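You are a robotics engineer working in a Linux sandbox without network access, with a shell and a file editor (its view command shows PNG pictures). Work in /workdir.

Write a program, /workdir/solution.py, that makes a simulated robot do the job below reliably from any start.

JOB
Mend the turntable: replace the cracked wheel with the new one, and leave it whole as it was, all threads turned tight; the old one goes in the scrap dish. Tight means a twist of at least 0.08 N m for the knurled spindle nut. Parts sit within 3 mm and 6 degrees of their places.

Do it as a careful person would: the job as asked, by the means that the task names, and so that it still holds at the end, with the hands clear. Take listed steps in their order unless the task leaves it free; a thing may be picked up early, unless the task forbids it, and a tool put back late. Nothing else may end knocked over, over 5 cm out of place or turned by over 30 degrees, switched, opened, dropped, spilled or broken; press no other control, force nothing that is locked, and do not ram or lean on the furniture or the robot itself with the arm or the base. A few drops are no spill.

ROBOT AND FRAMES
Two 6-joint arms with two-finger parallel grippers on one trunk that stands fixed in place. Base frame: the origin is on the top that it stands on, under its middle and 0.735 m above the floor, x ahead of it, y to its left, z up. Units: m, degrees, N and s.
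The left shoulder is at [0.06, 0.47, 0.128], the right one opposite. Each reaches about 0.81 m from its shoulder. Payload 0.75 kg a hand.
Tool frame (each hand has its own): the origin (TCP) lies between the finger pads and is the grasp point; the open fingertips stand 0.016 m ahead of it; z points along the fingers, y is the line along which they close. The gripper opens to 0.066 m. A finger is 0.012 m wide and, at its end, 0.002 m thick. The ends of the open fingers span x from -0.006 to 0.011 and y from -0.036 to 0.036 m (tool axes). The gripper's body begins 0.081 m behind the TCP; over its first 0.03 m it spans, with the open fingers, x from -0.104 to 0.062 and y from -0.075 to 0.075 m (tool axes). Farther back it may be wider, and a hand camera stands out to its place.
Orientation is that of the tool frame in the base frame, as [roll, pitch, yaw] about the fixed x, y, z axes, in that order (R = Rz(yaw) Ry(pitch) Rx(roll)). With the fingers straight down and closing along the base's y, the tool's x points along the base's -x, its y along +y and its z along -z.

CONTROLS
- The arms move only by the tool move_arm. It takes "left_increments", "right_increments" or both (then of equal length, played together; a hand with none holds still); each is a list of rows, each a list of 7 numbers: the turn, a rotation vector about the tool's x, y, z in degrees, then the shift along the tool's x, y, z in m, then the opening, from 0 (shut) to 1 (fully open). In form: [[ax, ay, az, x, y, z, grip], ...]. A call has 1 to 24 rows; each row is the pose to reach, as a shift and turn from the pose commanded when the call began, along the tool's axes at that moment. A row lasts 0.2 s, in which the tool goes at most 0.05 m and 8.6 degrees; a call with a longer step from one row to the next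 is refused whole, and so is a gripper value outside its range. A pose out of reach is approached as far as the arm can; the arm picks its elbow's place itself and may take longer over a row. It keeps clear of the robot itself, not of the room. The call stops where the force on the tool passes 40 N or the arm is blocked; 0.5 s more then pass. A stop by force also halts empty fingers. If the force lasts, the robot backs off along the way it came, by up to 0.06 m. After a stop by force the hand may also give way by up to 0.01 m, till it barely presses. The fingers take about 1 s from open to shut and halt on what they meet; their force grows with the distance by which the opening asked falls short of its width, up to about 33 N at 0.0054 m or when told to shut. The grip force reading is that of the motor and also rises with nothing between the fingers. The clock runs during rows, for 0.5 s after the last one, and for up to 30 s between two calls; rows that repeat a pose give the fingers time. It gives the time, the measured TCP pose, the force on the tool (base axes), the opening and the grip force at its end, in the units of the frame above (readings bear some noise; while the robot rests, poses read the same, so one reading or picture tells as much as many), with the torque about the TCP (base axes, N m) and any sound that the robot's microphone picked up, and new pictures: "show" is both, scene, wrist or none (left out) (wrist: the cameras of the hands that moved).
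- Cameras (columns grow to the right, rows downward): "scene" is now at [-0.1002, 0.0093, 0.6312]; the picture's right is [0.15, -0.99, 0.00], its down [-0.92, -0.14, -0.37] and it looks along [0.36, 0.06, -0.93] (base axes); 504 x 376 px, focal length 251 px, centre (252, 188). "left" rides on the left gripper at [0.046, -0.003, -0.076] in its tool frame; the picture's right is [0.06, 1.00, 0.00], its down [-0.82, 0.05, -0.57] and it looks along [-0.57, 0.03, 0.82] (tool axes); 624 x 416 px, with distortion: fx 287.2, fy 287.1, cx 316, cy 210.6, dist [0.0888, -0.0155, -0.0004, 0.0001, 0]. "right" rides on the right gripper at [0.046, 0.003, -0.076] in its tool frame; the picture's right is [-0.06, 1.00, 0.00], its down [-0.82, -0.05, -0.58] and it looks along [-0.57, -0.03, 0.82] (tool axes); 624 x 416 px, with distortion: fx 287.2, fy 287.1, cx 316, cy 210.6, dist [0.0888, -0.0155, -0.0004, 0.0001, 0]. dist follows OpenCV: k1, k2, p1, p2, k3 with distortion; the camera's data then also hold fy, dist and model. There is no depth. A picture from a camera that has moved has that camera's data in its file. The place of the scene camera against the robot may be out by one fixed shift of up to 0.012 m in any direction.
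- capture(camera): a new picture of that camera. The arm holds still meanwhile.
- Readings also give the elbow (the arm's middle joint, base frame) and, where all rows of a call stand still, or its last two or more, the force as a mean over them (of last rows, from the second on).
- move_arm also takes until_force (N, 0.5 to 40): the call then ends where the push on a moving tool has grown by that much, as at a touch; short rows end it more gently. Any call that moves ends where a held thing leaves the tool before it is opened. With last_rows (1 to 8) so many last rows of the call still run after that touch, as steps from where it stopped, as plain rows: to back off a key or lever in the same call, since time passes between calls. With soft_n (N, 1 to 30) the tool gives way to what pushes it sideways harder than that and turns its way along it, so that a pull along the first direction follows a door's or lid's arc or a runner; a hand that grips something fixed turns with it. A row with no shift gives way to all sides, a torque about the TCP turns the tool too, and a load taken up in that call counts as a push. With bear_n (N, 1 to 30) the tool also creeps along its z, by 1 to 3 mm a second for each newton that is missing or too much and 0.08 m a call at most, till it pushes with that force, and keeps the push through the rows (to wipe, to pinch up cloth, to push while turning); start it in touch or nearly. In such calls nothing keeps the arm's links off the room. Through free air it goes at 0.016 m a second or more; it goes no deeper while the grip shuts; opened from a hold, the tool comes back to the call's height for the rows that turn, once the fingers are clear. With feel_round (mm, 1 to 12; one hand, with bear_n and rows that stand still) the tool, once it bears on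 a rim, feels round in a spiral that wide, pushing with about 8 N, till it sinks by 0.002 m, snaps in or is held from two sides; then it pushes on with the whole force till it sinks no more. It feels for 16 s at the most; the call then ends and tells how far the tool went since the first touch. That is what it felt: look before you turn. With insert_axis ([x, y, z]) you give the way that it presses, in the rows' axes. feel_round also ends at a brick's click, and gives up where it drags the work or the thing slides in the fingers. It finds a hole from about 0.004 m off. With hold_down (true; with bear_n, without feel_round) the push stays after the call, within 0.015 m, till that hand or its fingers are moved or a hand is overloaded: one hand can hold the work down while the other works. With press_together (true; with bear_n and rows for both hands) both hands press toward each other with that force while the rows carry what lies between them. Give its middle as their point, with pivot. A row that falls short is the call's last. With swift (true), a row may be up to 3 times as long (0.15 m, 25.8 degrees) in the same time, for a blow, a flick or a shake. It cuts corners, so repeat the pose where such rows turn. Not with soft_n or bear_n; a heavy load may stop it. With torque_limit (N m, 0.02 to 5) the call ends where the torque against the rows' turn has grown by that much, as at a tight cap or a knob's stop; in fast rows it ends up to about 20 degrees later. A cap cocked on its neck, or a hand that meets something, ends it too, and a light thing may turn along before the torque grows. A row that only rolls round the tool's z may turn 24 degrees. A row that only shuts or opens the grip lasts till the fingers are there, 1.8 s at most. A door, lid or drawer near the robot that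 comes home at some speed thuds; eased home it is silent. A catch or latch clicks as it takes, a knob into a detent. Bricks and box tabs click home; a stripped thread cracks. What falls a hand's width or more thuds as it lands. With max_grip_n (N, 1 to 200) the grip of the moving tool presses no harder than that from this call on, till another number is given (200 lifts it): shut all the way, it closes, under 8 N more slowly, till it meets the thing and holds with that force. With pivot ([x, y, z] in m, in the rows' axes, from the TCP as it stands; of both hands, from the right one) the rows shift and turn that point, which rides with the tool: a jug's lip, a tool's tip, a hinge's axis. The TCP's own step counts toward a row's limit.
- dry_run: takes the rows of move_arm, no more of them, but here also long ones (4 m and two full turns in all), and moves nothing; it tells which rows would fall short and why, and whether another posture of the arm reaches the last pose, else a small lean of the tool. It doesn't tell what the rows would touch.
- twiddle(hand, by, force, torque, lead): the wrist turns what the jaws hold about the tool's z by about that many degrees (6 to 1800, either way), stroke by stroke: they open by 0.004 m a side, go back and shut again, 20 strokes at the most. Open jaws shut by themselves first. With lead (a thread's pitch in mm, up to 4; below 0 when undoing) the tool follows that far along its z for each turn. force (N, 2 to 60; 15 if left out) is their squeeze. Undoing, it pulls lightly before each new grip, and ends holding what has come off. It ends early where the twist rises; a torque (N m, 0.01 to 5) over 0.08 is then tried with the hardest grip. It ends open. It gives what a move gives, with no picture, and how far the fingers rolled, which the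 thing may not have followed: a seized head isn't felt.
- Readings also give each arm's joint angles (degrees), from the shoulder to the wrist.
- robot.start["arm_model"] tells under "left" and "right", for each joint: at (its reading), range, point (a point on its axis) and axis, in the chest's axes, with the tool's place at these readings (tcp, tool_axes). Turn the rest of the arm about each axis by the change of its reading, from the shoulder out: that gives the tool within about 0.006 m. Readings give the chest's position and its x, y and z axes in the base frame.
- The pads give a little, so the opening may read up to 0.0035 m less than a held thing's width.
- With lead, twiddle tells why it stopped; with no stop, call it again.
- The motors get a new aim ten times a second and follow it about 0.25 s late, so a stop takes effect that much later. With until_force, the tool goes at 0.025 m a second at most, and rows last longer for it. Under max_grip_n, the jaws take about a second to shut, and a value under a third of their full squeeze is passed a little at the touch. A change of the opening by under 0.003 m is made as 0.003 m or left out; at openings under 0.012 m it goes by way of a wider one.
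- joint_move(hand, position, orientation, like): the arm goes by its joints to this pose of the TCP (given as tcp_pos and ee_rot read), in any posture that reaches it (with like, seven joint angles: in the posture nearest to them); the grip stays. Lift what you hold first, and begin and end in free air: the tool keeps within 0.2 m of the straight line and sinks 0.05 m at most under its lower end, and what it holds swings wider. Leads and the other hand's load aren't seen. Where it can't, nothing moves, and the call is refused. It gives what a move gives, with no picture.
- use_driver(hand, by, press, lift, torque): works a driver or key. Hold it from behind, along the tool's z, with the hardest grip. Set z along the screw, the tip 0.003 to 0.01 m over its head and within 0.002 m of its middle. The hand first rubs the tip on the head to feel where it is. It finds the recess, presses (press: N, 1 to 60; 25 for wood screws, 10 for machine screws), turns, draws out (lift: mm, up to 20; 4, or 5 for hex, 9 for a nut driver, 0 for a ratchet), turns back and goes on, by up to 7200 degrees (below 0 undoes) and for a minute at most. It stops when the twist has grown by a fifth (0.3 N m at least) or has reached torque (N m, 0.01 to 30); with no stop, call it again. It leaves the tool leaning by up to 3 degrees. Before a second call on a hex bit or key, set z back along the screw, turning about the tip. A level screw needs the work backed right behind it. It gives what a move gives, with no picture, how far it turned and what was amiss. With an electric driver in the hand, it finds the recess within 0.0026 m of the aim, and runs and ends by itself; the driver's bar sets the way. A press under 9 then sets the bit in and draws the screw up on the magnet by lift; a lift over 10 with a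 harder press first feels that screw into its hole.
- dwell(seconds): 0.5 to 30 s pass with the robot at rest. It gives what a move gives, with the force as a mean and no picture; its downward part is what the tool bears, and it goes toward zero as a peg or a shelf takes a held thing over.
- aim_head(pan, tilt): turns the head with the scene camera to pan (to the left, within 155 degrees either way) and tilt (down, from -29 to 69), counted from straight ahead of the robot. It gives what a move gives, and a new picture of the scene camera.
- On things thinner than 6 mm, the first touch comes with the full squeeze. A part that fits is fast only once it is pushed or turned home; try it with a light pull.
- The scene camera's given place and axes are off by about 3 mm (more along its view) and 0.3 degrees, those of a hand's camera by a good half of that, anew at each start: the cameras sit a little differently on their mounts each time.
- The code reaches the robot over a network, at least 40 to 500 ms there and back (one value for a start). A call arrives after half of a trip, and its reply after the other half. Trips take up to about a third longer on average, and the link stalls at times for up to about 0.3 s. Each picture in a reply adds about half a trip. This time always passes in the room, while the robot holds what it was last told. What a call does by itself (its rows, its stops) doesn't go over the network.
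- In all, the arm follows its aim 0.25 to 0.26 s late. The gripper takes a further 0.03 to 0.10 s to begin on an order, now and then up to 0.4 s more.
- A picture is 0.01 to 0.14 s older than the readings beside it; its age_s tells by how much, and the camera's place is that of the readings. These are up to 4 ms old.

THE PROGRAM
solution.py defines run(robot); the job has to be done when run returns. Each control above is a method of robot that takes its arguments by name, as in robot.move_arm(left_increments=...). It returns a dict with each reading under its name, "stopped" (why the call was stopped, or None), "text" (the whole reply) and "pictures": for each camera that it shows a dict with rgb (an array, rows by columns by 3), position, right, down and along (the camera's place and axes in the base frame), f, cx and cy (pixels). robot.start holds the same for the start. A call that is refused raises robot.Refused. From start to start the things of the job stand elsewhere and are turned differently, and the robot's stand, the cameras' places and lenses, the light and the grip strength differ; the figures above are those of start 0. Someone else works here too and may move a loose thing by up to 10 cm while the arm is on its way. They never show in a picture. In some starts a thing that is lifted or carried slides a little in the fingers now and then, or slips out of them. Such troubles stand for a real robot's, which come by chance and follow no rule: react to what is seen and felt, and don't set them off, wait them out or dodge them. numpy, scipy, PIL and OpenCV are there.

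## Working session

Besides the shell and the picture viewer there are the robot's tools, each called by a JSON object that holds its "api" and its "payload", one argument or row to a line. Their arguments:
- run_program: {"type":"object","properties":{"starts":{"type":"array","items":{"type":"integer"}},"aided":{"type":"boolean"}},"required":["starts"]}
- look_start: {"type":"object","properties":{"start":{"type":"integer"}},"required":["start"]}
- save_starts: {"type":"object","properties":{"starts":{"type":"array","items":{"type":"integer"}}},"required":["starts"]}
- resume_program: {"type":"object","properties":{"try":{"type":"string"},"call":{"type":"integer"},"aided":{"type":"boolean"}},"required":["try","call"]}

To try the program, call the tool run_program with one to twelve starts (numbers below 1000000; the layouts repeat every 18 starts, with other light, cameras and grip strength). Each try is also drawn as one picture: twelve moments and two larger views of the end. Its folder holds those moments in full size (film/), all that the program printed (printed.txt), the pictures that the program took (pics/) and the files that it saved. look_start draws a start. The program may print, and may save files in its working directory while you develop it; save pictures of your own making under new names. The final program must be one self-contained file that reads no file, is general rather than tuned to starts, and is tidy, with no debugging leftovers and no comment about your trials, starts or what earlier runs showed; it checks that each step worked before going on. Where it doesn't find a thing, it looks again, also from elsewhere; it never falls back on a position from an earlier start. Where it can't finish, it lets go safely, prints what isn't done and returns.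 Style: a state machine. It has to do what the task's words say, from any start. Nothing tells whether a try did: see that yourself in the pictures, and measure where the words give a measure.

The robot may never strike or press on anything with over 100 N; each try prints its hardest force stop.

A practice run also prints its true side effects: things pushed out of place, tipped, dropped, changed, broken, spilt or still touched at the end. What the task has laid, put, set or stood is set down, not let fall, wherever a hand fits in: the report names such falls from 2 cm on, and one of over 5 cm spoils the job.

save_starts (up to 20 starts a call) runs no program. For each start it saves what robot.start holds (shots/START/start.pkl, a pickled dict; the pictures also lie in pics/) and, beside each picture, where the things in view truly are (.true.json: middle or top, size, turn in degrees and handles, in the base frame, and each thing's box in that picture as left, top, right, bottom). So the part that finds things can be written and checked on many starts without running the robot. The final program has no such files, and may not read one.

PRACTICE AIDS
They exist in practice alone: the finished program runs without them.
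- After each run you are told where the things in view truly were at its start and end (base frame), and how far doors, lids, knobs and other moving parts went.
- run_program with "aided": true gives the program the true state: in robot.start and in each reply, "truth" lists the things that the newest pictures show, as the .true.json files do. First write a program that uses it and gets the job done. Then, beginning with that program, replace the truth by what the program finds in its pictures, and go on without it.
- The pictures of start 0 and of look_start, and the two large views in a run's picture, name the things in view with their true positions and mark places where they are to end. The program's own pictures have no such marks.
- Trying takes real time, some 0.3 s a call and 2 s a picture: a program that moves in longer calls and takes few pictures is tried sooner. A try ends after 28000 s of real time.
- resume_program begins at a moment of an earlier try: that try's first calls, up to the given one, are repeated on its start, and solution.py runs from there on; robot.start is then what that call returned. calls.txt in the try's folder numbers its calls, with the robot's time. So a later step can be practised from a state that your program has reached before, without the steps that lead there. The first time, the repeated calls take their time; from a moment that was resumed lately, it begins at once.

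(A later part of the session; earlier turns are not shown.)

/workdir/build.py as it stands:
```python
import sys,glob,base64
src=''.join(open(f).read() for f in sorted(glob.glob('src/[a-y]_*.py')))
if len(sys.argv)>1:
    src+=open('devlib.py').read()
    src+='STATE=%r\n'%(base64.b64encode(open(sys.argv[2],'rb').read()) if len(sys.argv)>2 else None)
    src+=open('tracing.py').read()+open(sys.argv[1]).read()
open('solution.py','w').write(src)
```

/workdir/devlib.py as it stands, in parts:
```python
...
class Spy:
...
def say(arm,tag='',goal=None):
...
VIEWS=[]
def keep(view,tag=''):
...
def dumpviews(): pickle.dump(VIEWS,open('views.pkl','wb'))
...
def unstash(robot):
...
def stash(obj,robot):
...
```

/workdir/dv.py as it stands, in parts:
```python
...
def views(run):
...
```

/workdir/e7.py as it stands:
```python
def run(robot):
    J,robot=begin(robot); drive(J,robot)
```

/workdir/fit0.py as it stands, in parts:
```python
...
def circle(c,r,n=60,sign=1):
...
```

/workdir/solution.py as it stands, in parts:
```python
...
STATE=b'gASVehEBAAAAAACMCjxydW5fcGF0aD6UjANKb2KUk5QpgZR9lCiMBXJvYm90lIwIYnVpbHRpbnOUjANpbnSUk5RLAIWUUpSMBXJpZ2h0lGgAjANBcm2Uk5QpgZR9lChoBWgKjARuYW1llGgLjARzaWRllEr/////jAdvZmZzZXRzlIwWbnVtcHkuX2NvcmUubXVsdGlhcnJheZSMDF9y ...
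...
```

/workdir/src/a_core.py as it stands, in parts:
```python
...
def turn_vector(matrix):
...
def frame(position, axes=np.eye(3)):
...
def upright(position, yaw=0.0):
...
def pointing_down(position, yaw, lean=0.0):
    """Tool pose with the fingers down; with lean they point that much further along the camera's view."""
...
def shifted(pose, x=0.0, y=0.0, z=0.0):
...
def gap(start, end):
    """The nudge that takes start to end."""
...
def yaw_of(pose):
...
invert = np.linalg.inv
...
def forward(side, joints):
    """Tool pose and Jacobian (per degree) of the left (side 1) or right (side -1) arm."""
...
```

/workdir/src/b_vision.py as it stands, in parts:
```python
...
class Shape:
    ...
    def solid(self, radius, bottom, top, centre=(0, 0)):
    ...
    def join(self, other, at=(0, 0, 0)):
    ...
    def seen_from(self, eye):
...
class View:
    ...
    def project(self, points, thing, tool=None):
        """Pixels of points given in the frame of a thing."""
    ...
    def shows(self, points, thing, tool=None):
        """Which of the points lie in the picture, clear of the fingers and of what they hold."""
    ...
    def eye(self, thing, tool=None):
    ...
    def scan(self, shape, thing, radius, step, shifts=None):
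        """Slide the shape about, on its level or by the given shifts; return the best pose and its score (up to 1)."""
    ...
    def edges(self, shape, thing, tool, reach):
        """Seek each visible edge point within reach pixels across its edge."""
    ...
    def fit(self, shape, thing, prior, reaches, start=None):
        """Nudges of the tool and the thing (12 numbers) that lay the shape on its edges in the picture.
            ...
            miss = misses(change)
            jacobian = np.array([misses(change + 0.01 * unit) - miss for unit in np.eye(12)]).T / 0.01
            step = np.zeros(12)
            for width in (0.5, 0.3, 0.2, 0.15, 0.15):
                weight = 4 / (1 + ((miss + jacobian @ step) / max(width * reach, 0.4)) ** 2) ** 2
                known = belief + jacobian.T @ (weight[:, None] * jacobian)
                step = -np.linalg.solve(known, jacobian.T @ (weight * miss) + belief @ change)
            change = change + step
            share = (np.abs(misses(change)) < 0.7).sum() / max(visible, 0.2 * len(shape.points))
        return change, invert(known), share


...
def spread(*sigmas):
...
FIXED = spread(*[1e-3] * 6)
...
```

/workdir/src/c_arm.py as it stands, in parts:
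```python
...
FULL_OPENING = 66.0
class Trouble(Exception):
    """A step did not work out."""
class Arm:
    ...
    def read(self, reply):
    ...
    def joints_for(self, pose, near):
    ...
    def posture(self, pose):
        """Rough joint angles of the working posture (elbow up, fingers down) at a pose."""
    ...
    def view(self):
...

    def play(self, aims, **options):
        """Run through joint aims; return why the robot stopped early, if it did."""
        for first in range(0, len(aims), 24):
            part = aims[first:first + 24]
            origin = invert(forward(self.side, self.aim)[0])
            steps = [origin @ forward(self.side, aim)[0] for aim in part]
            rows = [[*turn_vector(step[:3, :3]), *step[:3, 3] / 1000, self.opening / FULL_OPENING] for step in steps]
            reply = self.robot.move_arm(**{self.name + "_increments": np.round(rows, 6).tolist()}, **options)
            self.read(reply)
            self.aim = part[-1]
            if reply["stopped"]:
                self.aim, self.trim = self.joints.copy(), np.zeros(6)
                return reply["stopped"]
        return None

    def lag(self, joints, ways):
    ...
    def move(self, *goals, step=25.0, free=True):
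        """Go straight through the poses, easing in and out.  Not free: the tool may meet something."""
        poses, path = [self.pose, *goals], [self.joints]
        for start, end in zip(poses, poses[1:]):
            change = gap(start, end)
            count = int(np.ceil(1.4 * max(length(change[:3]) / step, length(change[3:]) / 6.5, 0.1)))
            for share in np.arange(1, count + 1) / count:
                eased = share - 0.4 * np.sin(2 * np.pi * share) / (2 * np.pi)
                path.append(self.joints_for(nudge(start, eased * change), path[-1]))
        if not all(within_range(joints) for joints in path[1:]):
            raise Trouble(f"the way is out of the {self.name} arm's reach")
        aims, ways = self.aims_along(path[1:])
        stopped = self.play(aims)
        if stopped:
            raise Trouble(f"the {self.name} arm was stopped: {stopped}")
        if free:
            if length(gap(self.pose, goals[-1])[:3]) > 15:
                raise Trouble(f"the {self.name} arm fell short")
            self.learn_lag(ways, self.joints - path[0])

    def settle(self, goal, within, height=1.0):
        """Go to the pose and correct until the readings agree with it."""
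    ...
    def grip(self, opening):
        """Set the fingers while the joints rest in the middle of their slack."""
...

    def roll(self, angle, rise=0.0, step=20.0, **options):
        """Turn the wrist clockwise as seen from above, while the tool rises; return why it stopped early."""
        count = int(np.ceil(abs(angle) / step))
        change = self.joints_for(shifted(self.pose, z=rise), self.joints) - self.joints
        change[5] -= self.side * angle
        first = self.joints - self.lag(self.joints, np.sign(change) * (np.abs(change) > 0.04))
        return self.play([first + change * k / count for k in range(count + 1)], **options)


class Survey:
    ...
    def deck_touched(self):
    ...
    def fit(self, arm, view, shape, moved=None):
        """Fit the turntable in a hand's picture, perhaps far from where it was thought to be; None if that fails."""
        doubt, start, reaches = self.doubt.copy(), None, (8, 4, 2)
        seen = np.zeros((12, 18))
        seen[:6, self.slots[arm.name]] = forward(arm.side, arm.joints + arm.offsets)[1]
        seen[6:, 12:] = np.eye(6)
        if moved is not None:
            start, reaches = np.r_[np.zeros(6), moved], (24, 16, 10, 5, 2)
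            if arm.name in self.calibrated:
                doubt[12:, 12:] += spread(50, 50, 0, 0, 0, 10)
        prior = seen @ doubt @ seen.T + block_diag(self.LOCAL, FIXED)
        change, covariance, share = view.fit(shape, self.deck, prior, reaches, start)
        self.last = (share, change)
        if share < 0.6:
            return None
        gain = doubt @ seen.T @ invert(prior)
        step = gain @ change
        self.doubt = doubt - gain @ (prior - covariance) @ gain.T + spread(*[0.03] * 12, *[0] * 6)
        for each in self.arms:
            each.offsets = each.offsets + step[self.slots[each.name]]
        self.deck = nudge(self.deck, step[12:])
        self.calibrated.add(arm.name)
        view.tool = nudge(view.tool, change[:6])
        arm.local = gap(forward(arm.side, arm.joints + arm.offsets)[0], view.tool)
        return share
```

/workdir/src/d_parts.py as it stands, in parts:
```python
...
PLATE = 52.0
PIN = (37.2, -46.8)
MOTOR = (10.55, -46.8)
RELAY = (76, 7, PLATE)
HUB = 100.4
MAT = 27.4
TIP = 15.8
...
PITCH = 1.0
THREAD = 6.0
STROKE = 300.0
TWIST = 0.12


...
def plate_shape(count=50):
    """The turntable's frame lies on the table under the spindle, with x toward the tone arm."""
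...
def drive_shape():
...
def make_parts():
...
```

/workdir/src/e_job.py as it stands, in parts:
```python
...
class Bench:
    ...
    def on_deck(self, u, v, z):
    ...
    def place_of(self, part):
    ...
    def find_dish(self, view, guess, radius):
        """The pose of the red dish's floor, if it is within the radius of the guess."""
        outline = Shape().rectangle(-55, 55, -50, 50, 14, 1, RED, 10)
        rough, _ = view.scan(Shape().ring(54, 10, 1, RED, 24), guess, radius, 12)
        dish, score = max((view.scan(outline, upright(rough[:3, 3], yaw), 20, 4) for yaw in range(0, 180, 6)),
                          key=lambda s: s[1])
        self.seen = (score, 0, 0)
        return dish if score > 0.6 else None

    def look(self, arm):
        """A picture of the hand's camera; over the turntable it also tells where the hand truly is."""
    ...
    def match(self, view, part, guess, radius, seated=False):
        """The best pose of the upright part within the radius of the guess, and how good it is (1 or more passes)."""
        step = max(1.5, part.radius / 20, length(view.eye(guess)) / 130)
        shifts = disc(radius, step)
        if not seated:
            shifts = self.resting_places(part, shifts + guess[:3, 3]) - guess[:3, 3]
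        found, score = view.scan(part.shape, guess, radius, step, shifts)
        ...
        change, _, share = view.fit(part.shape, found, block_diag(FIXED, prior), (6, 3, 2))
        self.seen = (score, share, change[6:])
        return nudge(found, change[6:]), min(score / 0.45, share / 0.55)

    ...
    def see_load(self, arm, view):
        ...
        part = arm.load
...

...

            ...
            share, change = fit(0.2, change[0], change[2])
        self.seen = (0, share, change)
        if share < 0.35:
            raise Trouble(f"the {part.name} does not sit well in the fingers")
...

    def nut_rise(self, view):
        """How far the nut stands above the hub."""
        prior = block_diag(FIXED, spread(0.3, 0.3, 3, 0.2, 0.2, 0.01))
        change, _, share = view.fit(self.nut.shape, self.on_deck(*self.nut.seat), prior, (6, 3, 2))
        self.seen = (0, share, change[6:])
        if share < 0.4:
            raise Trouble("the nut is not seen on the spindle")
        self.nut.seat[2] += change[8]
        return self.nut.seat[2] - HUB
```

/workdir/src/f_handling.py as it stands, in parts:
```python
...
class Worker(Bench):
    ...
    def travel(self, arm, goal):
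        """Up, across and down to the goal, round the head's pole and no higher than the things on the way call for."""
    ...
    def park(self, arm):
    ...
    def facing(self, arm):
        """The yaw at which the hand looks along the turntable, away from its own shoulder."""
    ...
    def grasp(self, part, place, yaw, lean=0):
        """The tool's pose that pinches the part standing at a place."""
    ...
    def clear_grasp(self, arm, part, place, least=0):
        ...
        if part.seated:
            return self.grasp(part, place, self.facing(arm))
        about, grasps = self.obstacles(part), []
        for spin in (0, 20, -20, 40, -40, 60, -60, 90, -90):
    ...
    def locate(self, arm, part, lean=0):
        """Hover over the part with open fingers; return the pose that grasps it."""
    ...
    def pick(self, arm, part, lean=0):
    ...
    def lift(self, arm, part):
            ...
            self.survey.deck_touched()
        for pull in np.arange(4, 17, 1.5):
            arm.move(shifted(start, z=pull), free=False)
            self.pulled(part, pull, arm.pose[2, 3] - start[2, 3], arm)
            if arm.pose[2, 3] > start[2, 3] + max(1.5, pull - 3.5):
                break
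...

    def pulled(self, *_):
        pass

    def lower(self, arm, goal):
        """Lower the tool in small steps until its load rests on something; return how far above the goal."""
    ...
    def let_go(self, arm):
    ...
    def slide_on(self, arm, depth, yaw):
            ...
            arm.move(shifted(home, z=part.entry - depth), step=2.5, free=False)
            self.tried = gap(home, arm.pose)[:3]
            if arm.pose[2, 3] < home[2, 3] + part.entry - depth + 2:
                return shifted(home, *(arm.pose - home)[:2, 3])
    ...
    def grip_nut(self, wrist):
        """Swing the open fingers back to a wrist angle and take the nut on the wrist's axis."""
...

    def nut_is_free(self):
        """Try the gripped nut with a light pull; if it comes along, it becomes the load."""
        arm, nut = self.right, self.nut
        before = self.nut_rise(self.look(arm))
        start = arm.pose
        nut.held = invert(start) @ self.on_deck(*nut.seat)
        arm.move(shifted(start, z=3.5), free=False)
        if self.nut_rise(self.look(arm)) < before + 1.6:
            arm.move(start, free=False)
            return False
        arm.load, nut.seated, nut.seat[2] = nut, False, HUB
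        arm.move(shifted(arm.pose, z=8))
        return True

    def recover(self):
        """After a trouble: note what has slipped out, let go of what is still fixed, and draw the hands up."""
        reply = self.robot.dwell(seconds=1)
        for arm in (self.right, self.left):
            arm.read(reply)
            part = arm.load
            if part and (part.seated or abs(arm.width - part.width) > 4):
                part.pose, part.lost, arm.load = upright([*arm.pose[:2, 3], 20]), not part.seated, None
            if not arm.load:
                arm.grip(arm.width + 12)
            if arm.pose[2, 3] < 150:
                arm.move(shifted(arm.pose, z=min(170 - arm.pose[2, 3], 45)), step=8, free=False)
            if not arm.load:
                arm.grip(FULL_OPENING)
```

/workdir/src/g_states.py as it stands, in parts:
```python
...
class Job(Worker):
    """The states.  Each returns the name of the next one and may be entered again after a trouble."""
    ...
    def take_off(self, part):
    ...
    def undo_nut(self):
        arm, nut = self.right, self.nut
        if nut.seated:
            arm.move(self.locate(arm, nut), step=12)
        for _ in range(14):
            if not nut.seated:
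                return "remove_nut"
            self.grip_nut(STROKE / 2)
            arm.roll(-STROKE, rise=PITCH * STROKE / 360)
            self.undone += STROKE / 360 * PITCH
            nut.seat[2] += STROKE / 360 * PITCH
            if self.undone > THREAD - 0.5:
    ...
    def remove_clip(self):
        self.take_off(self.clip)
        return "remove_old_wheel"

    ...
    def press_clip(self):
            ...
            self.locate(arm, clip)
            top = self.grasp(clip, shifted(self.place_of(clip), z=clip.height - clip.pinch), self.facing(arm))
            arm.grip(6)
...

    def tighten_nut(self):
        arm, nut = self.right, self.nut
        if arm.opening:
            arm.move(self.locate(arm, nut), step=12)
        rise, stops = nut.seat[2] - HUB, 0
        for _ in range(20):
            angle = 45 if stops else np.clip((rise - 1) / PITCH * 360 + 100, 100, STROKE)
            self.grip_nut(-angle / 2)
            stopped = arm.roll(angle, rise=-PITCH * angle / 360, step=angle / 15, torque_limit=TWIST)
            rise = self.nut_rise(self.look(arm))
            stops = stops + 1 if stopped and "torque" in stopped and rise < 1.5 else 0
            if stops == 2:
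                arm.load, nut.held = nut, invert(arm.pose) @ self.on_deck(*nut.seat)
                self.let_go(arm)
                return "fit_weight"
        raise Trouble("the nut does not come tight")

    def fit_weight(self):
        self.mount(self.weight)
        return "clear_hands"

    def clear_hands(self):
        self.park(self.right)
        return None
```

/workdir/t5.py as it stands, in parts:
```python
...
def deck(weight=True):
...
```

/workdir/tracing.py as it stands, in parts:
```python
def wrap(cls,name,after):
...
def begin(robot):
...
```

View /workdir/v/a.png

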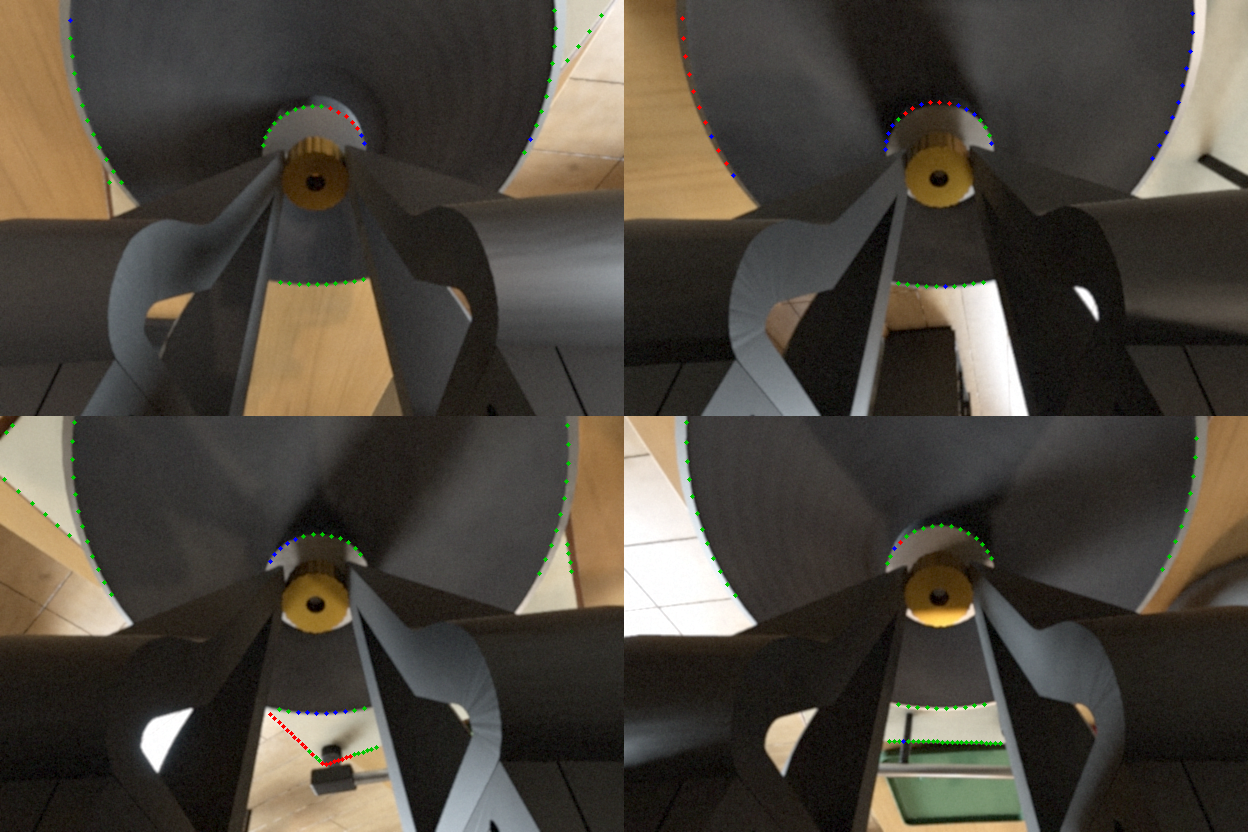

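```bash
cd /workdir && cat > e10.py <<'E'
def run(robot):
    J,robot=begin(robot); L,R=J.left,J.right
    D=[]
    def log(arm):
        Jm=forward(arm.side,arm.joints)[1]
        tau=(np.degrees(Jm[:3])/1000).T@arm.force+Jm[3:].T@arm.torque
        D.append((arm.name,arm.joints-arm.aim,tau,arm.joints.copy()))
    wrap(Arm,'play',lambda A,r,a:log(A))
    try:
        print('deck',J.survey.deck[:2,3],yaw_of(J.survey.deck))
        J.park(R)
        tip=J.on_deck(150,-45,PLATE)
        pose=pointing_down(tip[:3,3],J.facing(L),35)@frame([-3,0,-TIP])
        J.travel(L,shifted(pose,z=60)@frame([0,0,-20])); J.look(L); L.grip(0)
        L.move(shifted(pose,z=8)@frame([0,0,-40]));L.move(shifted(pose,z=8)); J.look(L); L.settle(shifted(pose,z=5),1.5,2); J.look(L)
        stash(J,robot)
        for d in (2,6,10,14):
            L.move(shifted(pose,z=-d),step=3,free=False); say(L,'press %d'%d,pose); print('   lag',D[-1][1],'tau',D[-1][2]); J.look(L); say(L,'   seen',pose)
        for spin in (0,45,90,-45,-90,135,-135,180):
          for lean in (0,20):
            goal=J.grasp(J.clip,J.place_of(J.clip),J.facing(R)+spin,lean)
            o=invert(forward(R.side,R.aim)[0]); rows=[]
            for z in (100,30,0):
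                st=o@forward(R.side,R.joints_for(shifted(goal,z=z),R.posture(goal)))[0]
                rows.append([*turn_vector(st[:3,:3]),*st[:3,3]/1000,0.5])
            r=robot.dry_run(right_increments=np.round(rows,5).tolist())
            print(spin,lean,r['text'][:300].replace('\n',' | '))
    finally:
        dumpviews(); pickle.dump(D,open('D.pkl','wb'))
E
python3 build.py e10.py runs/027_start12/state141.pkl
```

```text
(no output)
```

{"api": "resume_program", "payload": {
  "try": "027_start12",
  "call": 141,
  "aided": true
}}

```text
start 12: the program ran to its end; ended at 286 s after 34 calls; force stops 0; side effects: turntable base is still touched; picture: runs/029_start12/film.png
truly, at the start (base frame, m): turntable middle [0.206, -0.15, 0.054], turned 76.0 degrees; new wheel middle [0.262, 0.154, 0.017], turned 95.0 degrees; platter middle [0.198, -0.184, 0.08], turned 76.0 degrees; record weight middle [0.198, -0.184, 0.117], turned 76.0 degrees; turntable scrap top [0.013, 0.187, 0.004], turned 79.0 degrees; spares tray middle [0.224, 0.186, 0.006], turned 95.0 degrees
truly, at the end (base frame, m): turntable middle [0.204, -0.155, 0.054], turned 76.0 degrees; new wheel middle [0.262, 0.154, 0.017], turned 95.0 degrees; platter middle [0.265, -0.469, 0.02], turned 76.0 degrees; record weight middle [0.004, -0.284, 0.017], turned 76.0 degrees; axle clip middle [0.25, -0.164, 0.074], turned 76.0 degrees; knurled spindle nut middle [-0.005, -0.2, 0.006], turned 179.0 degrees; cracked wheel middle [0.25, -0.164, 0.064], turned 76.0 degrees; turntable scrap top [0.013, 0.187, 0.004], turned 79.0 degrees; spares tray middle [0.224, 0.186, 0.006], turned 95.0 degrees; scrap dish middle [0.013, 0.187, 0.011], turned 79.0 degrees
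.8 -0.   0.1 -0.1] deck [ 196.1 -186.8]
stash 151
#152 271s press 2 l p [284.09 -49.17  70.56] yaw -105.0 z [ -8.57 -32.46] w 0.0 F [ 4.7 -4.9  9.5] Tz -0.2 miss [ 0.91 -2.92  3.9 ]
   lag [-0.26 -0.06 -0.17  0.29  0.23  0.19] tau [-1.14 -5.36 -4.92  0.76 -1.32 -0.04]
  #153 v3 l 0.51 [-0.8 -1.5  0.7 -0.1 -0.1 -0.3] deck [ 196.1 -186.8]
#153 271s    seen l p [284.09 -49.17  70.56] yaw -105.0 z [ -8.57 -32.46] w 0.0 F [ 4.7 -4.9  9.5] Tz -0.2 miss [ 0.91 -2.92  3.9 ]
#154 273s press 6 l p [285.07 -50.05  70.48] yaw -105.2 z [ -8.31 -32.83] w 0.0 F [ 2.6 -4.6 11.1] Tz -0.05 miss [ 1.89 -3.8   3.82]
   lag [-0.14 -0.38 -0.28  0.55  0.14 -0.25] tau [-0.27 -6.46 -5.37  1.02 -1.31 -0.07]
  #155 v4 l 0.51 [-1.  -1.5  0.8 -0.   0.  -0.2] deck [ 196.1 -186.8]
#155 273s    seen l p [285.07 -50.05  70.48] yaw -105.2 z [ -8.31 -32.83] w 0.0 F [ 2.6 -4.6 11.1] Tz -0.05 miss [ 1.89 -3.8   3.82]
#156 276s press 10 l p [285.55 -50.52  70.49] yaw -105.1 z [ -8.09 -33.17] w 0.0 F [ 1.1  1.4 13.9] Tz 0.02 miss [ 2.37 -4.28  3.83]
   lag [-0.31 -0.79 -0.25  0.61  0.05 -0.21] tau [-0.91 -7.6  -4.61  1.02 -0.47  0.11]
  #157 v5 l 0.51 [-1.1 -1.5  0.7  0.1  0.  -0.1] deck [ 196.1 -186.8]
#157 276s    seen l p [285.55 -50.52  70.49] yaw -105.1 z [ -8.09 -33.17] w 0.0 F [ 1.1  1.4 13.9] Tz 0.02 miss [ 2.37 -4.28  3.83]
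#158 279s press 14 l p [285.52 -51.2   70.41] yaw -104.8 z [ -7.85 -33.5 ] w 0.0 F [ 4.6 -5.  16.9] Tz -0.16 miss [ 2.34 -4.95  3.74]
   lag [-0.25 -1.23 -0.16  0.67 -0.12  0.05] tau [-1.11 -9.58 -7.63  1.51 -1.64  0.02]
  #159 v6 l 0.49 [-1.  -1.6  0.8 -0.   0.  -0.1] deck [ 196.1 -186.8]
#159 279s    seen l p [285.52 -51.2   70.41] yaw -104.8 z [ -7.85 -33.5 ] w 0.0 F [ 4.6 -5.  16.9] Tz -0.16 miss [ 2.34 -4.95  3.74]
0 0 every row is in reach
0 20 every row is in reach
45 0 every row is in reach
45 20 every row is in reach
90 0 every row is in reach
90 20 every row is in reach
-45 0 every row is in reach
-45 20 every row is in reach
-90 0 every row is in reach
-90 20 every row is in reach
135 0 every row is in reach
135 20 every row is in reach
-135 0 every row is in reach
-135 20 every row is in reach
180 0 right hand would fall short: row 1, 2, 3 (row 1: joint 6 at its end (1 is at the shoulder); short by 0.025 m and 25.0 degrees; another posture of the arm reaches the last pose)
180 20 right hand would fall short: row 1, 2, 3 (row 1: joint 6 at its end (1 is at the shoulder); short by 0.025 m and 25.0 degrees; another posture of the arm reaches the last pose)
```

```bash
cd /workdir && head -8 runs/029_start12/printed.txt | cut -c1-200; ls runs/029_start12/film; cat > t15.py <<'E'
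from dv import *
V=views('029_start12')
s=plate_shape().join(drive_shape()).solid(22,59,68,PIN).solid(8,68,78,PIN)
def show(v,s):
    im=(255*(v.picture['rgb'][...,::-1]/255.)**.7).astype(np.uint8)
    k,px,n,vis=v.edges(s,v.deck,v.tool,2)
    miss=((v.project(s.points[k],v.deck)-px)*n).sum(1)
    al=np.flatnonzero(v.shows(s.points,v.deck)&s.seen_from(v.eye(v.deck)))
    ok=set(k[abs(miss)<.7])
    for j in al:
        u=v.project(s.points[j],v.deck); cv2.circle(im,tuple(np.int32(np.round(u))),2,(0,200,0) if j in ok else (0,0,255) if j not in k else (255,0,0),-1)
    return im
f=sorted(glob.glob('runs/029_start12/film/*'))[-1]; im=cv2.imread(f); print(f,im.shape)
im=cv2.resize(im,(1248,int(1248*im.shape[0]/im.shape[1])))
cv2.imwrite('v/a.png',np.vstack([np.hstack([show(V[0],s),show(V[2],s)]),im]))
D=pickle.load(open('runs/029_start12/D.pkl','rb'))
for d in D: print(d[0][0],d[1],d[2])
E
python3 t15.py
```

```text
deck [ 198.03 -185.17] 74.523606277483
  #144 v0 l 0.78 [-2.2  3.1 -1.1  0.2  0.7  0.6] deck [ 196.1 -186.8]
  #148 v1 l 0.58 [-1.1 -1.5  1.  -0.   0.  -0.1] deck [ 196.1 -186.8]
  #151 v2 l 0.56 [-1.4 -1.6  0.8 -0.   0.1 -0.1] deck [ 196.1 -186.8]
stash 151
#152 271s press 2 l p [284.09 -49.17  70.56] yaw -105.0 z [ -8.57 -32.46] w 0.0 F [ 4.7 -4.9  9.5] Tz -0.2 miss [ 0.91 -2.92  3.9 ]
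   lag [-0.26 -0.06 -0.17  0.29  0.23  0.19] tau [-1.14 -5.36 -4.92  0.76 -1.32 -0.04]
  #153 v3 l 0.51 [-0.8 -1.5  0.7 -0.1 -0.1 -0.3] deck [ 196.1 -186.8]
00_0s.png
01_26s.png
02_43s.png
03_69s.png
04_88s.png
05_109s.png
06_122s.png
07_146s.png
08_177s.png
09_210s.png
10_247s.png
11_286s.png
runs/029_start12/film/11_286s.png (400, 640, 3)
r [ 0.13 -0.32  0.92 -0.22 -0.33  0.28] [-0.23  0.63  3.98 -0.14  1.75 -0.01]
l [-0.23  0.32  1.07 -0.28  0.01 -0.01] [ 0.99  0.71  4.67 -0.8   3.45 -0.04]
l [ 0.01  1.56  0.32  0.21 -0.11 -0.24] [-0.31 -0.33 -2.56  0.52 -1.78  0.07]
l [ 0.23  0.46 -0.34 -0.58  0.6   0.56] [ 0.32 -2.93 -2.8   0.62 -0.52 -0.06]
l [-0.42  0.28  0.77 -0.37  0.48  0.02] [ 1.22  0.62  4.51 -0.76  3.16 -0.09]
l [-0.34  0.03  0.47 -0.08  0.27 -0.29] [-1.5  -4.41 -3.86  0.42 -0.97 -0.06]
l [-0.29  0.21  1.02 -0.05 -0.06 -0.3 ] [ 0.87  0.76  4.68 -0.61  2.72  0.09]
l [-0.26 -0.06 -0.17  0.29  0.23  0.19] [-1.14 -5.36 -4.92  0.76 -1.32 -0.04]
l [-0.14 -0.38 -0.28  0.55  0.14 -0.25] [-0.27 -6.46 -5.37  1.02 -1.31 -0.07]
l [-0.31 -0.79 -0.25  0.61  0.05 -0.21] [-0.91 -7.6  -4.61  1.02 -0.47  0.11]
l [-0.25 -1.23 -0.16  0.67 -0.12  0.05] [-1.11 -9.58 -7.63  1.51 -1.64  0.02]
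```

View /workdir/v/a.png

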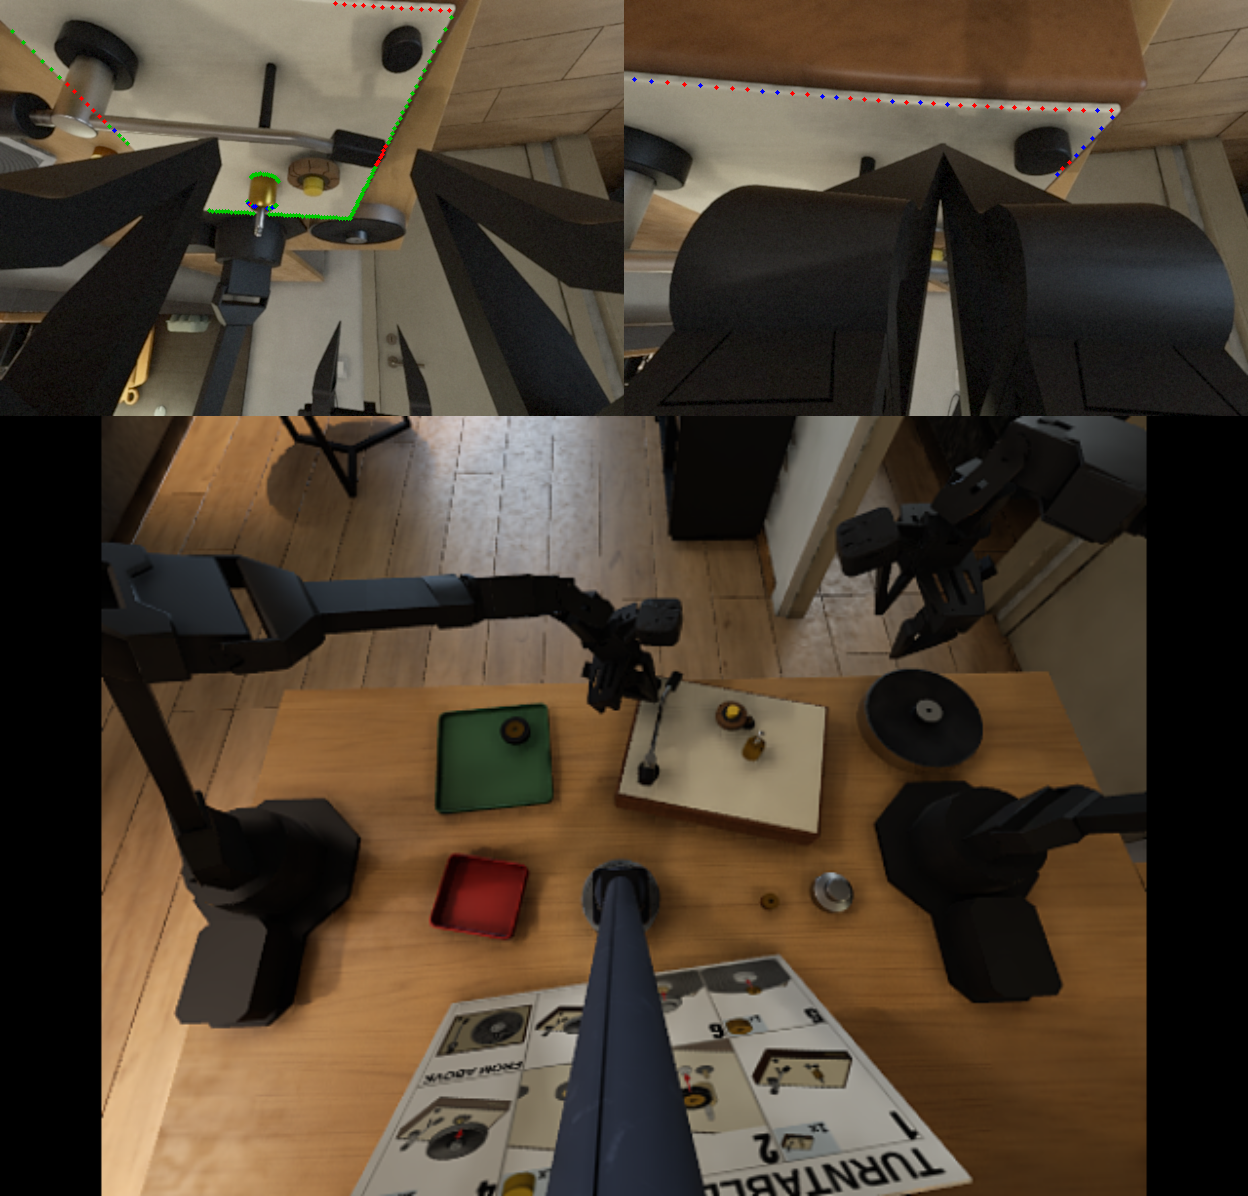

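```bash
cd /workdir && for s in 0 2; do echo "--- $s"; awk '/== undo_nut/{f=1} f' runs/027_start$s/printed.txt | cut -c1-150 | sed -n 1,48p; done
```

```text
--- 0
== undo_nut 56s
stash 32
  #34 v9 r 0.91 [ 0.5  0.8 -1.3 -0.2  0.   0. ] deck [ 204.5 -156.2]
     spot spindle nut 0.92 0.97 ([204.5, -156.2, 100.7], [-0.0, 0.0, 100.7])
  #41 v10 r 0.76 [-0.1  0.1  0.7  0.1 -0.2  0. ] deck [ 204.2 -156.8]
     rise 1.48 0.90
  #46 v11 r 0.78 [ 0.1  0.2 -0.   0.   0.  -0. ] deck [ 204.1 -157.1]
     rise 2.49 0.84
  #52 v12 r 0.75 [ 0.2  0.3  0.3 -0.1  0.   0. ] deck [ 203.5 -158.1]
     rise 3.04 0.92
  #57 v13 r 0.76 [ 0.   0.2  0.1 -0.   0.   0. ] deck [ 203.4 -158.5]
     rise 4.12 0.96
  #63 v14 r 0.78 [ 0.2  0.1 -0.4 -0.  -0.  -0. ] deck [ 203.  -158.8]
     rise 4.80 0.90
  #69 v15 r 0.78 [-0.   0.   0.2  0.1  0.   0. ] deck [ 203.1 -158.7]
     rise 5.46 0.96
  #74 v16 r 0.82 [-0.   0.1 -0.2 -0.1 -0.  -0. ] deck [ 203.2 -159. ]
     rise 6.27 0.94
  #76 v17 r 0.79 [ 0.1  0.2  0.1 -0.  -0.  -0.1] deck [ 203.1 -159.1]
     rise 6.44 0.90
  #84 v18 r 0.84 [ 0.  -0.   0.1  0.1 -0.1  0. ] deck [ 203.3 -159. ]
     rise 10.07 0.69
  #86 v19 r 0.91 [-0.1 -0.1  0.2 -0.1  0.1 -0.2] deck [ 203.3 -158.9]
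     rise 10.07 0.10
TROUBLE #86 undo_nut the nut is not seen on the spindle
== undo_nut 167s
stash 92
  #95 v20 r 0.89 [-0.2 -0.5 -0.7  0.1  0.2  0.1] deck [ 203.3 -158.7]
     spot spindle nut 0.91 0.88 ([203.4, -159.2, 108.0], [-0.5, 0.0, 108.0])
#101 184s stopped in row 7 (right hand): the held thing left the tool; the commanded pose is now the r p [ 193.62 -156.66  130.85] yaw 26.0 z [-1.44  
  #102 v21 r 0.59 [-1.2  0.5  0.6 -0.1  0.  -0. ] deck [ 203.3 -158.7]
     rise 10.90 0.00
TROUBLE #102 undo_nut the nut is not seen on the spindle
== undo_nut 193s
stash 108
  #110 v22 r 0.90 [-0.9  0.2  0.5 -0.  -0.  -0.1] deck [ 204.9 -158.6]
     spot spindle nut 0.88 0.82 ([205.4, -159.6, 109.1], [-1.1, -0.3, 109.1])
  #119 v23 r 0.85 [ 0.2  0.3  0.  -0.  -0.2  0. ] deck [ 204.7 -159.1]
     rise 10.37 0.66
  #121 v24 r 1.00 [-0.   0.1  0.2 -0.1 -0.  -0.1] deck [ 204.8 -159.2]
     rise 10.37 0.06
TROUBLE #121 undo_nut the nut is not seen on the spindle
GIVE UP
--- 2
== undo_nut 53s
stash 32
  #34 v9 r 0.91 [-0.1  0.3  0.   0.  -0.  -0. ] deck [187.6 -72.5]
     spot spindle nut 0.94 0.97 ([187.5, -72.4, 100.5], [0.1, 0.1, 100.5])
  #43 v10 r 0.94 [ 0.2  0.1  0.  -0.3 -0.2  0.1] deck [187.3 -72.9]
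     rise 1.48 0.76
  #49 v11 r 0.94 [ 0.   0.  -0.  -0.  -0.1  0. ] deck [187.4 -72.9]
     rise 2.43 0.84
  #56 v12 r 0.94 [-0.1  0.  -0.1 -0.  -0.  -0. ] deck [187.5 -72.9]
     rise 3.28 0.82
  #62 v13 r 0.94 [ 0.1  0.3  0.   0.1  0.1 -0. ] deck [187.3 -73.4]
     rise 4.08 0.92
  #68 v14 r 0.99 [-0.  -0.1 -0.1 -0.1 -0.  -0. ] deck [187.4 -73.3]
     rise 5.03 0.82
  #74 v15 r 0.94 [0.  0.1 0.2 0.1 0.1 0. ] deck [187.3 -73.5]
     rise 5.70 0.90
  #80 v16 r 0.95 [ 0.  0. -0. -0. -0. -0.] deck [187.3 -73.5]
     rise 6.55 0.86
  #82 v17 r 0.96 [ 0.2  1.1 -0.1  0.  -0.  -0. ] deck [187.1 -74.2]
     rise 6.73 0.86
  #90 v18 r 0.99 [-0.1  0.   0.2  0.   0.   0. ] deck [187.2 -74.2]
     rise 9.62 0.55
  #92 v19 r 0.96 [-0.   0.  -0.2 -0.1  0.  -0.2] deck [187.1 -74.3]
     rise 9.62 0.25
TROUBLE #92 undo_nut the nut is not seen on the spindle
== undo_nut 162s
stash 98
  #101 v20 r 0.89 [-0.2 -0.3 -0.1  0.3  0.2 -0.1] deck [187.2 -73.9]
     spot spindle nut 0.94 0.81 ([187.0, -74.5, 108.1], [-0.6, 0.2, 108.1])
  #111 v21 r 0.99 [ 0.3  0.1  0.  -0.3 -0.3  0.1] deck [187.  -74.4]
     rise 10.75 0.65
  #113 v22 r 0.98 [-0.1  0.   0.9  0.1 -0.  -0.1] deck [187.1 -74.3]
     rise 10.75 0.15
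TROUBLE #113 undo_nut the nut is not seen on the spindle
== undo_nut 192s
stash 119
  #122 v23 r 0.89 [-0.  -0.7 -0.9  0.2  0.3 -0.1] deck [187.1 -74.1]
     spot spindle nut 0.92 0.81 ([186.9, -74.7, 108.4], [-0.6, 0.1, 108.4])
  #132 v24 r 0.99 [ 0.4  0.4  0.  -0.3 -0.2  0.1] deck [186.9 -74.8]
     rise 11.59 0.29
TROUBLE #132 undo_nut the nut is not seen on the spindle
GIVE UP
```

```bash
cd /workdir && rm -rf src_old2 && cp -r src src_old2 && python3 - <<'E'
import re
def sub(path, old, new, count=1):
    s=open(path).read(); assert old in s, (path, old); open(path,'w').write(s.replace(old,new,count))
b,c,d,e,f,g=['src/'+n+'.py' for n in ('b_vision','c_arm','d_parts','e_job','f_handling','g_states')]
sub(b,"max(visible, 0.2 * len(shape.points))","max(visible, min(0.2 * len(shape.points), 40))")
sub(c,"        self.last = (share, change)\n","")
sub(c,'''for k in range(count + 1)], **options)
''','''for k in range(count + 1)])

    def twist(self):
        """The torque against a clockwise turn of the wrist, as a mean of several readings."""
        readings = []
        for _ in range(4):
            self.read(self.robot.dwell(seconds=0.5))
            readings.append(self.torque[2])
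        return float(np.mean(readings))

    def back_off(self, distance):
        self.move(self.pose @ frame([0, 0, -distance]), step=10, free=False)
''')
sub(c,'''    def roll(self, angle, rise=0.0, step=20.0, **options):
        """Turn the wrist clockwise as seen from above, while the tool rises; return why it stopped early."""
        count = int(np.ceil(abs(angle) / step))''','''    def roll(self, angle, rise=0.0, step=20.0):
        """Turn the wrist clockwise as seen from above, while the tool rises."""
        count = int(abs(angle) / step + 0.99) or 1''')
sub(c,"        return self.play([first + change","        self.play([first + change")
sub(c,'''    def play(self, aims, **options):
        """Run through joint aims; return why the robot stopped early, if it did."""''','''    def play(self, aims):
        """Run through joint aims."""''')
sub(c,".tolist()}, **options)",".tolist()})")
sub(c,'''                return reply["stopped"]
        return None
''','''                raise Trouble(f"the {self.name} arm was stopped: {reply['stopped']}")
''')
sub(c,'''        stopped = self.play(aims)
        if stopped:
            raise Trouble(f"the {self.name} arm was stopped: {stopped}")
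''','''        self.play(aims)
''')
sub(d,"RELAY = (76, 7, PLATE)\n","RELAY = (76, 7, PLATE)\nHOLD = (143, -45, PLATE)\n")
sub(e,"        self.seen = (score, 0, 0)\n","")
sub(e,"        self.seen = (score, share, change[6:])\n","")
sub(e,"        self.seen = (0, share, change)\n","")
s=open(e).read(); s=s[:s.index("    def nut_rise")]+'''    def nut_rise(self, view):
        """How far the nut stands above the hub."""
        heights = np.outer(np.arange(-1.0, 17.0), [0, 0, 1])
        found, _ = view.scan(self.nut.shape, self.on_deck(0, 0, HUB), 0, 1.0, heights)
        prior = block_diag(FIXED, spread(0.3, 0.3, 3, 0.2, 0.2, 0.01))
        change, _, share = view.fit(self.nut.shape, found, prior, (6, 3, 2))
        if share < 0.4:
            raise Trouble("the nut is not seen on the spindle")
        self.nut.seat[2] = found[2, 3] + change[8]
        return self.nut.seat[2] - HUB

'''
open(e,'w').write(s)
sub(f,"            self.pulled(part, pull, arm.pose[2, 3] - start[2, 3], arm)\n","")
sub(f,"    def pulled(self, *_):\n        pass\n\n","")
sub(f,"            self.tried = gap(home, arm.pose)[:3]\n","")
sub(f,"return self.grasp(part, place, self.facing(arm))\n        about","return self.grasp(part, place, self.facing(arm) + (75 if part is self.clip else 0))\n        about")
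sub(f,"np.arange(4, 17, 1.5)","np.arange(4, 21, 1.5)")
s=open(f).read(); s=s[:s.index("    def nut_is_free")]+'''    def nut_is_free(self):
        """Try the gripped nut with a light pull; if it comes along, it becomes the load."""
        arm, nut = self.right, self.nut
        before = self.nut_rise(self.look(arm))
        start = arm.pose
        if before < THREAD + 2.5:
            arm.move(shifted(start, z=3.5), free=False)
            if self.nut_rise(self.look(arm)) < before + 1.6:
                arm.move(start, free=False)
                return False
        nut.held = invert(arm.pose) @ self.on_deck(*nut.seat)
        arm.load, nut.seated, nut.seat[2] = nut, False, HUB
        arm.move(shifted(arm.pose, z=8))
        return True

    def hold_plinth(self):
        """Lean the left hand's shut fingers on the plinth, which is lighter than the clip is tight."""
        arm = self.left
        touch = pointing_down(self.on_deck(*HOLD)[:3, 3], self.facing(arm), 45) @ frame([-3, 0, -TIP])
        self.travel(arm, shifted(touch @ frame([0, 0, -60]), z=12))
        self.look(arm)
        arm.grip(0)
        arm.move(shifted(touch, z=12), step=12)
        self.survey.deck_touched()
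        for depth in range(4, 45, 4):
            arm.move(shifted(touch, z=-depth), step=5, free=False)
            if arm.force[2] > 22:
                return
        raise Trouble("the left hand finds no hold on the plinth")

    def recover(self):
        """After a trouble: note what has slipped out, let go of what is still fixed, and draw the hands back."""
        reply = self.robot.dwell(seconds=1)
        for arm in (self.right, self.left):
            arm.read(reply)
            part = arm.load
            if part and (part.seated or abs(arm.width - part.width) > 4):
                part.pose, part.lost, arm.load = upright([*arm.pose[:2, 3], 20]), not part.seated, None
            if not arm.load:
                arm.grip(arm.width + 10 if arm.width > 4 and not arm.opening else arm.width)
            if arm.pose[2, 3] < 150:
                arm.back_off(min(170 - arm.pose[2, 3], 50))
            if not arm.load:
                arm.grip(FULL_OPENING)
'''
open(f,'w').write(s)
sub(g,'''        self.take_off(self.clip)
''','''        right, left, clip = self.right, self.left, self.clip
        if not right.load:
            self.locate(right, clip)
        if clip.seated:
            self.hold_plinth()
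            self.pick(right, clip)
            left.move(shifted(left.pose, z=8), step=5, free=False)
            left.back_off(60)
            left.grip(FULL_OPENING)
        self.park(left)
        self.take_off(clip)
''')
sub(g,'''        if nut.seated:
            arm.move(self.locate(arm, nut), step=12)
        for _ in range(14):
            if not nut.seated:
                return "remove_nut"
            self.grip_nut(STROKE / 2)
            arm.roll''','''        if nut.seated:
            arm.move(self.locate(arm, nut), step=12)
        for stroke in range(14):
            if not nut.seated:
                return "remove_nut"
            self.grip_nut(STROKE / 2)
            if stroke == 0 and self.undone > THREAD - 0.5 and self.nut_is_free():
                continue
            arm.roll''')
sub(g,"clip.height - clip.pinch), self.facing(arm))","clip.height - clip.pinch), yaw_of(arm.pose))")
s=open(g).read(); i=s.index("    def tighten_nut"); j=s.index("    def fit_weight")
s=s[:i]+'''    def tighten_nut(self):
        """Long strokes at first; near the hub short ones, until the twist tops the wrist's own friction by TWIST."""
        arm, nut = self.right, self.nut
        if arm.opening:
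            arm.move(self.locate(arm, nut), step=12)
        arm.grip(nut.width + 12)
        arm.roll(-NOTCH)
        arm.roll(NOTCH, step=4)
        tight = arm.twist() + TWIST
        for _ in range(12):
            rise = self.nut_rise(self.look(arm))
            self.grip_nut(-STROKE / 2)
            if rise > 2.2:
                arm.roll(STROKE, rise=-PITCH * STROKE / 360)
                continue
            for _ in range(int(STROKE / NOTCH)):
                arm.roll(NOTCH, rise=-PITCH * NOTCH / 360, step=4)
                if arm.torque[2] > tight - 0.05 and arm.twist() > tight:
                    arm.roll(NOTCH / 3, step=2)
                    if arm.twist() > tight and self.nut_rise(self.look(arm)) < 1.3:
                        arm.load, nut.held = nut, invert(arm.pose) @ self.on_deck(*nut.seat)
                        self.let_go(arm)
                        return "fit_weight"
                    break
        raise Trouble("the nut does not come tight")

'''+s[j:]
open(g,'w').write(s)
sub(d,"STROKE = 300.0\n","STROKE = 300.0\nNOTCH = 30.0\n")
E
cat > tracing.py <<'E'
LAST={}
def wrap(cls,name,after):
    f=getattr(cls,name)
    def g(self,*a,**k):
        try: r=f(self,*a,**k)
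        except Trouble as e:
            if name in('see_load','nut_rise','play'): after(self,'TROUBLE',*a)
            raise
        after(self,r,*a); return r
    setattr(cls,name,g)
wrap(View,'fit',lambda v,r,*a:LAST.update(share=r[2],change=r[0],best=max(r[2],LAST.get('best',0))))
wrap(View,'scan',lambda v,r,*a:LAST.update(score=r[1]))
wrap(Survey,'fit',lambda s,r,*a:LAST.update(deck=LAST.get('deck',[])+[(LAST['share'],LAST['change'])]))
def _look(J,v,arm):
    keep(v,J.state); VIEWS[-1]+=(J.survey.deck.copy(),arm.name,J.robot.n,arm.joints.copy(),arm.aim.copy(),arm.load and arm.load.held,arm.load and arm.load.name)
    fits=LAST.pop('deck',[]); LAST['best']=0
    print('  #%d v%d %s'%(J.robot.n,len(VIEWS)-1,arm.name[0]),*(['/'.join('%.2f'%f[0] for f in fits),np.round(fits[-1][1][:6],1),'deck',np.round(J.survey.deck[:2,3],1)] if fits else []),*(['TRIM',arm.trim] if abs(arm.trim).max()>1 else []))
def rel(J,T): return np.round((invert(J.survey.deck)@T)[:3,3],1)
def _spot(J,r,view,part,*a):
    print('     spot',part.name,'%.2f %.2f'%(LAST['score'],LAST['share']),None if r is None else (np.round(r[:3,3],1).tolist(),rel(J,r).tolist()))
def _load(J,r,arm,view): print('     load',arm.load.name,'%.2f'%LAST['share'],np.round(LAST['change'][6:11],1),'at',np.round(arm.load.held[:3,3],1))
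def _play(A,r,aims):
    who=sys._getframe(2); names=[]
    while who and len(names)<6: names.append(who.f_code.co_name); who=who.f_back
    if VERBOSE or r or 'hold_plinth' in names and A.force[2]>12 or 'lift' in names and A.load.name=='axle clip' and A.load.seated or 'press_clip' in names: say(A,'     '+str(r or ''))
    elif 'tighten_nut' in names[:3] and A.opening==0 and 'roll' in names: print('     roll #%d j6 %.0f Tz %.2f w %.1f'%(A.robot.n,A.joints[5],A.torque[2],A.width))
    if VERBOSE==2: print('        j',A.joints,'lag',A.joints-A.aim,'trim',A.trim)
    if A.robot.sound: print('     SOUND #%d'%A.robot.n,A.robot.sound,'Fz %.0f'%A.force[2])
VERBOSE=False
wrap(Bench,'look',_look); wrap(Bench,'spot',_spot); wrap(Bench,'see_load',_load); wrap(Arm,'play',_play)
wrap(Bench,'nut_rise',lambda J,r,v:print('     rise %.2f %.2f %.2f'%(J.nut.seat[2]-HUB,LAST['score'],LAST['share'])))
wrap(Arm,'twist',lambda A,r:print('     twist %.3f'%r))
wrap(Bench,'find_dish',lambda J,r,*a:print('     dish',None if r is None else (r[:3,3],yaw_of(r))))
wrap(Worker,'lower',lambda J,r,arm,*a:print('     lowered %.1f'%r,arm.force))
wrap(Worker,'slide_on',lambda J,r,arm,*a:print('     on #%d'%J.robot.n,gap(r,arm.pose)[:3],arm.force))
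wrap(Worker,'close_on',lambda J,r,arm,*a:print('     width %.1f #%d yaw %.0f'%(arm.width,J.robot.n,yaw_of(arm.pose)),'lean %.0f'%np.degrees(np.arccos(-arm.pose[2,2])),'grip',J.robot.last[arm.name+'_grasp_force']))
def begin(robot):
    if STATE:
        J,robot=unstash(robot); J.robot=J.right.robot=J.left.robot=robot
        for p,q in zip(J.parts,make_parts()): p.__dict__.update({k:v for k,v in q.__dict__.items() if k not in('pose','seated','held','lost','seat')})
    else:
        robot=Spy(robot); J=Job(robot); J.state='survey_table'
    return J,robot
def drive(J,robot,until=None):
    fails=0
    try:
        while J.state!=until and J.state:
            try:
                if fails: J.recover()
                print('==',J.state,'%.0fs'%robot.last['time_s'],end=' '); stash(J,robot)
                J.state=getattr(J,J.state)(); fails=0
            except (Trouble,robot.Refused) as e:
                print('TROUBLE #%d'%robot.n,J.state,str(e)[:130]); fails+=1
                if fails>3: print('GIVE UP'); return
        stash(J,robot); print('DONE')
    finally: dumpviews()
E
cat > t16.py <<'E'
from dv import *
class B(Bench):
    def __init__(s): s.parts=make_parts(); s.nut=s.parts[1]; s.survey=type('S',(),{})()
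b=B()
for run,idx in (('027_start0',range(10,25)),('027_start2',range(10,25)),('028_start3',range(14))):
    V=views(run); out=[]
    for i in idx:
        b.survey.deck=V[i].deck
        try: out.append('%.1f'%b.nut_rise(V[i]))
        except Trouble: out.append('X')
    print(run,*out)
E
python3 t16.py; python3 build.py e7.py runs/027_start12/state141.pkl
```

```text
027_start0 1.6 2.5 3.1 4.1 4.8 5.5 6.3 6.4 10.1 14.3 6.5 X 6.4 10.4 15.4
027_start2 1.5 2.5 3.3 4.1 5.0 5.7 6.6 6.7 9.7 X 6.4 10.7 16.2 6.6 X
028_start3 4.9 4.3 3.3 2.5 1.7 2.6 0.8 0.2 0.2 0.3 0.0 0.5 0.1 0.6
```

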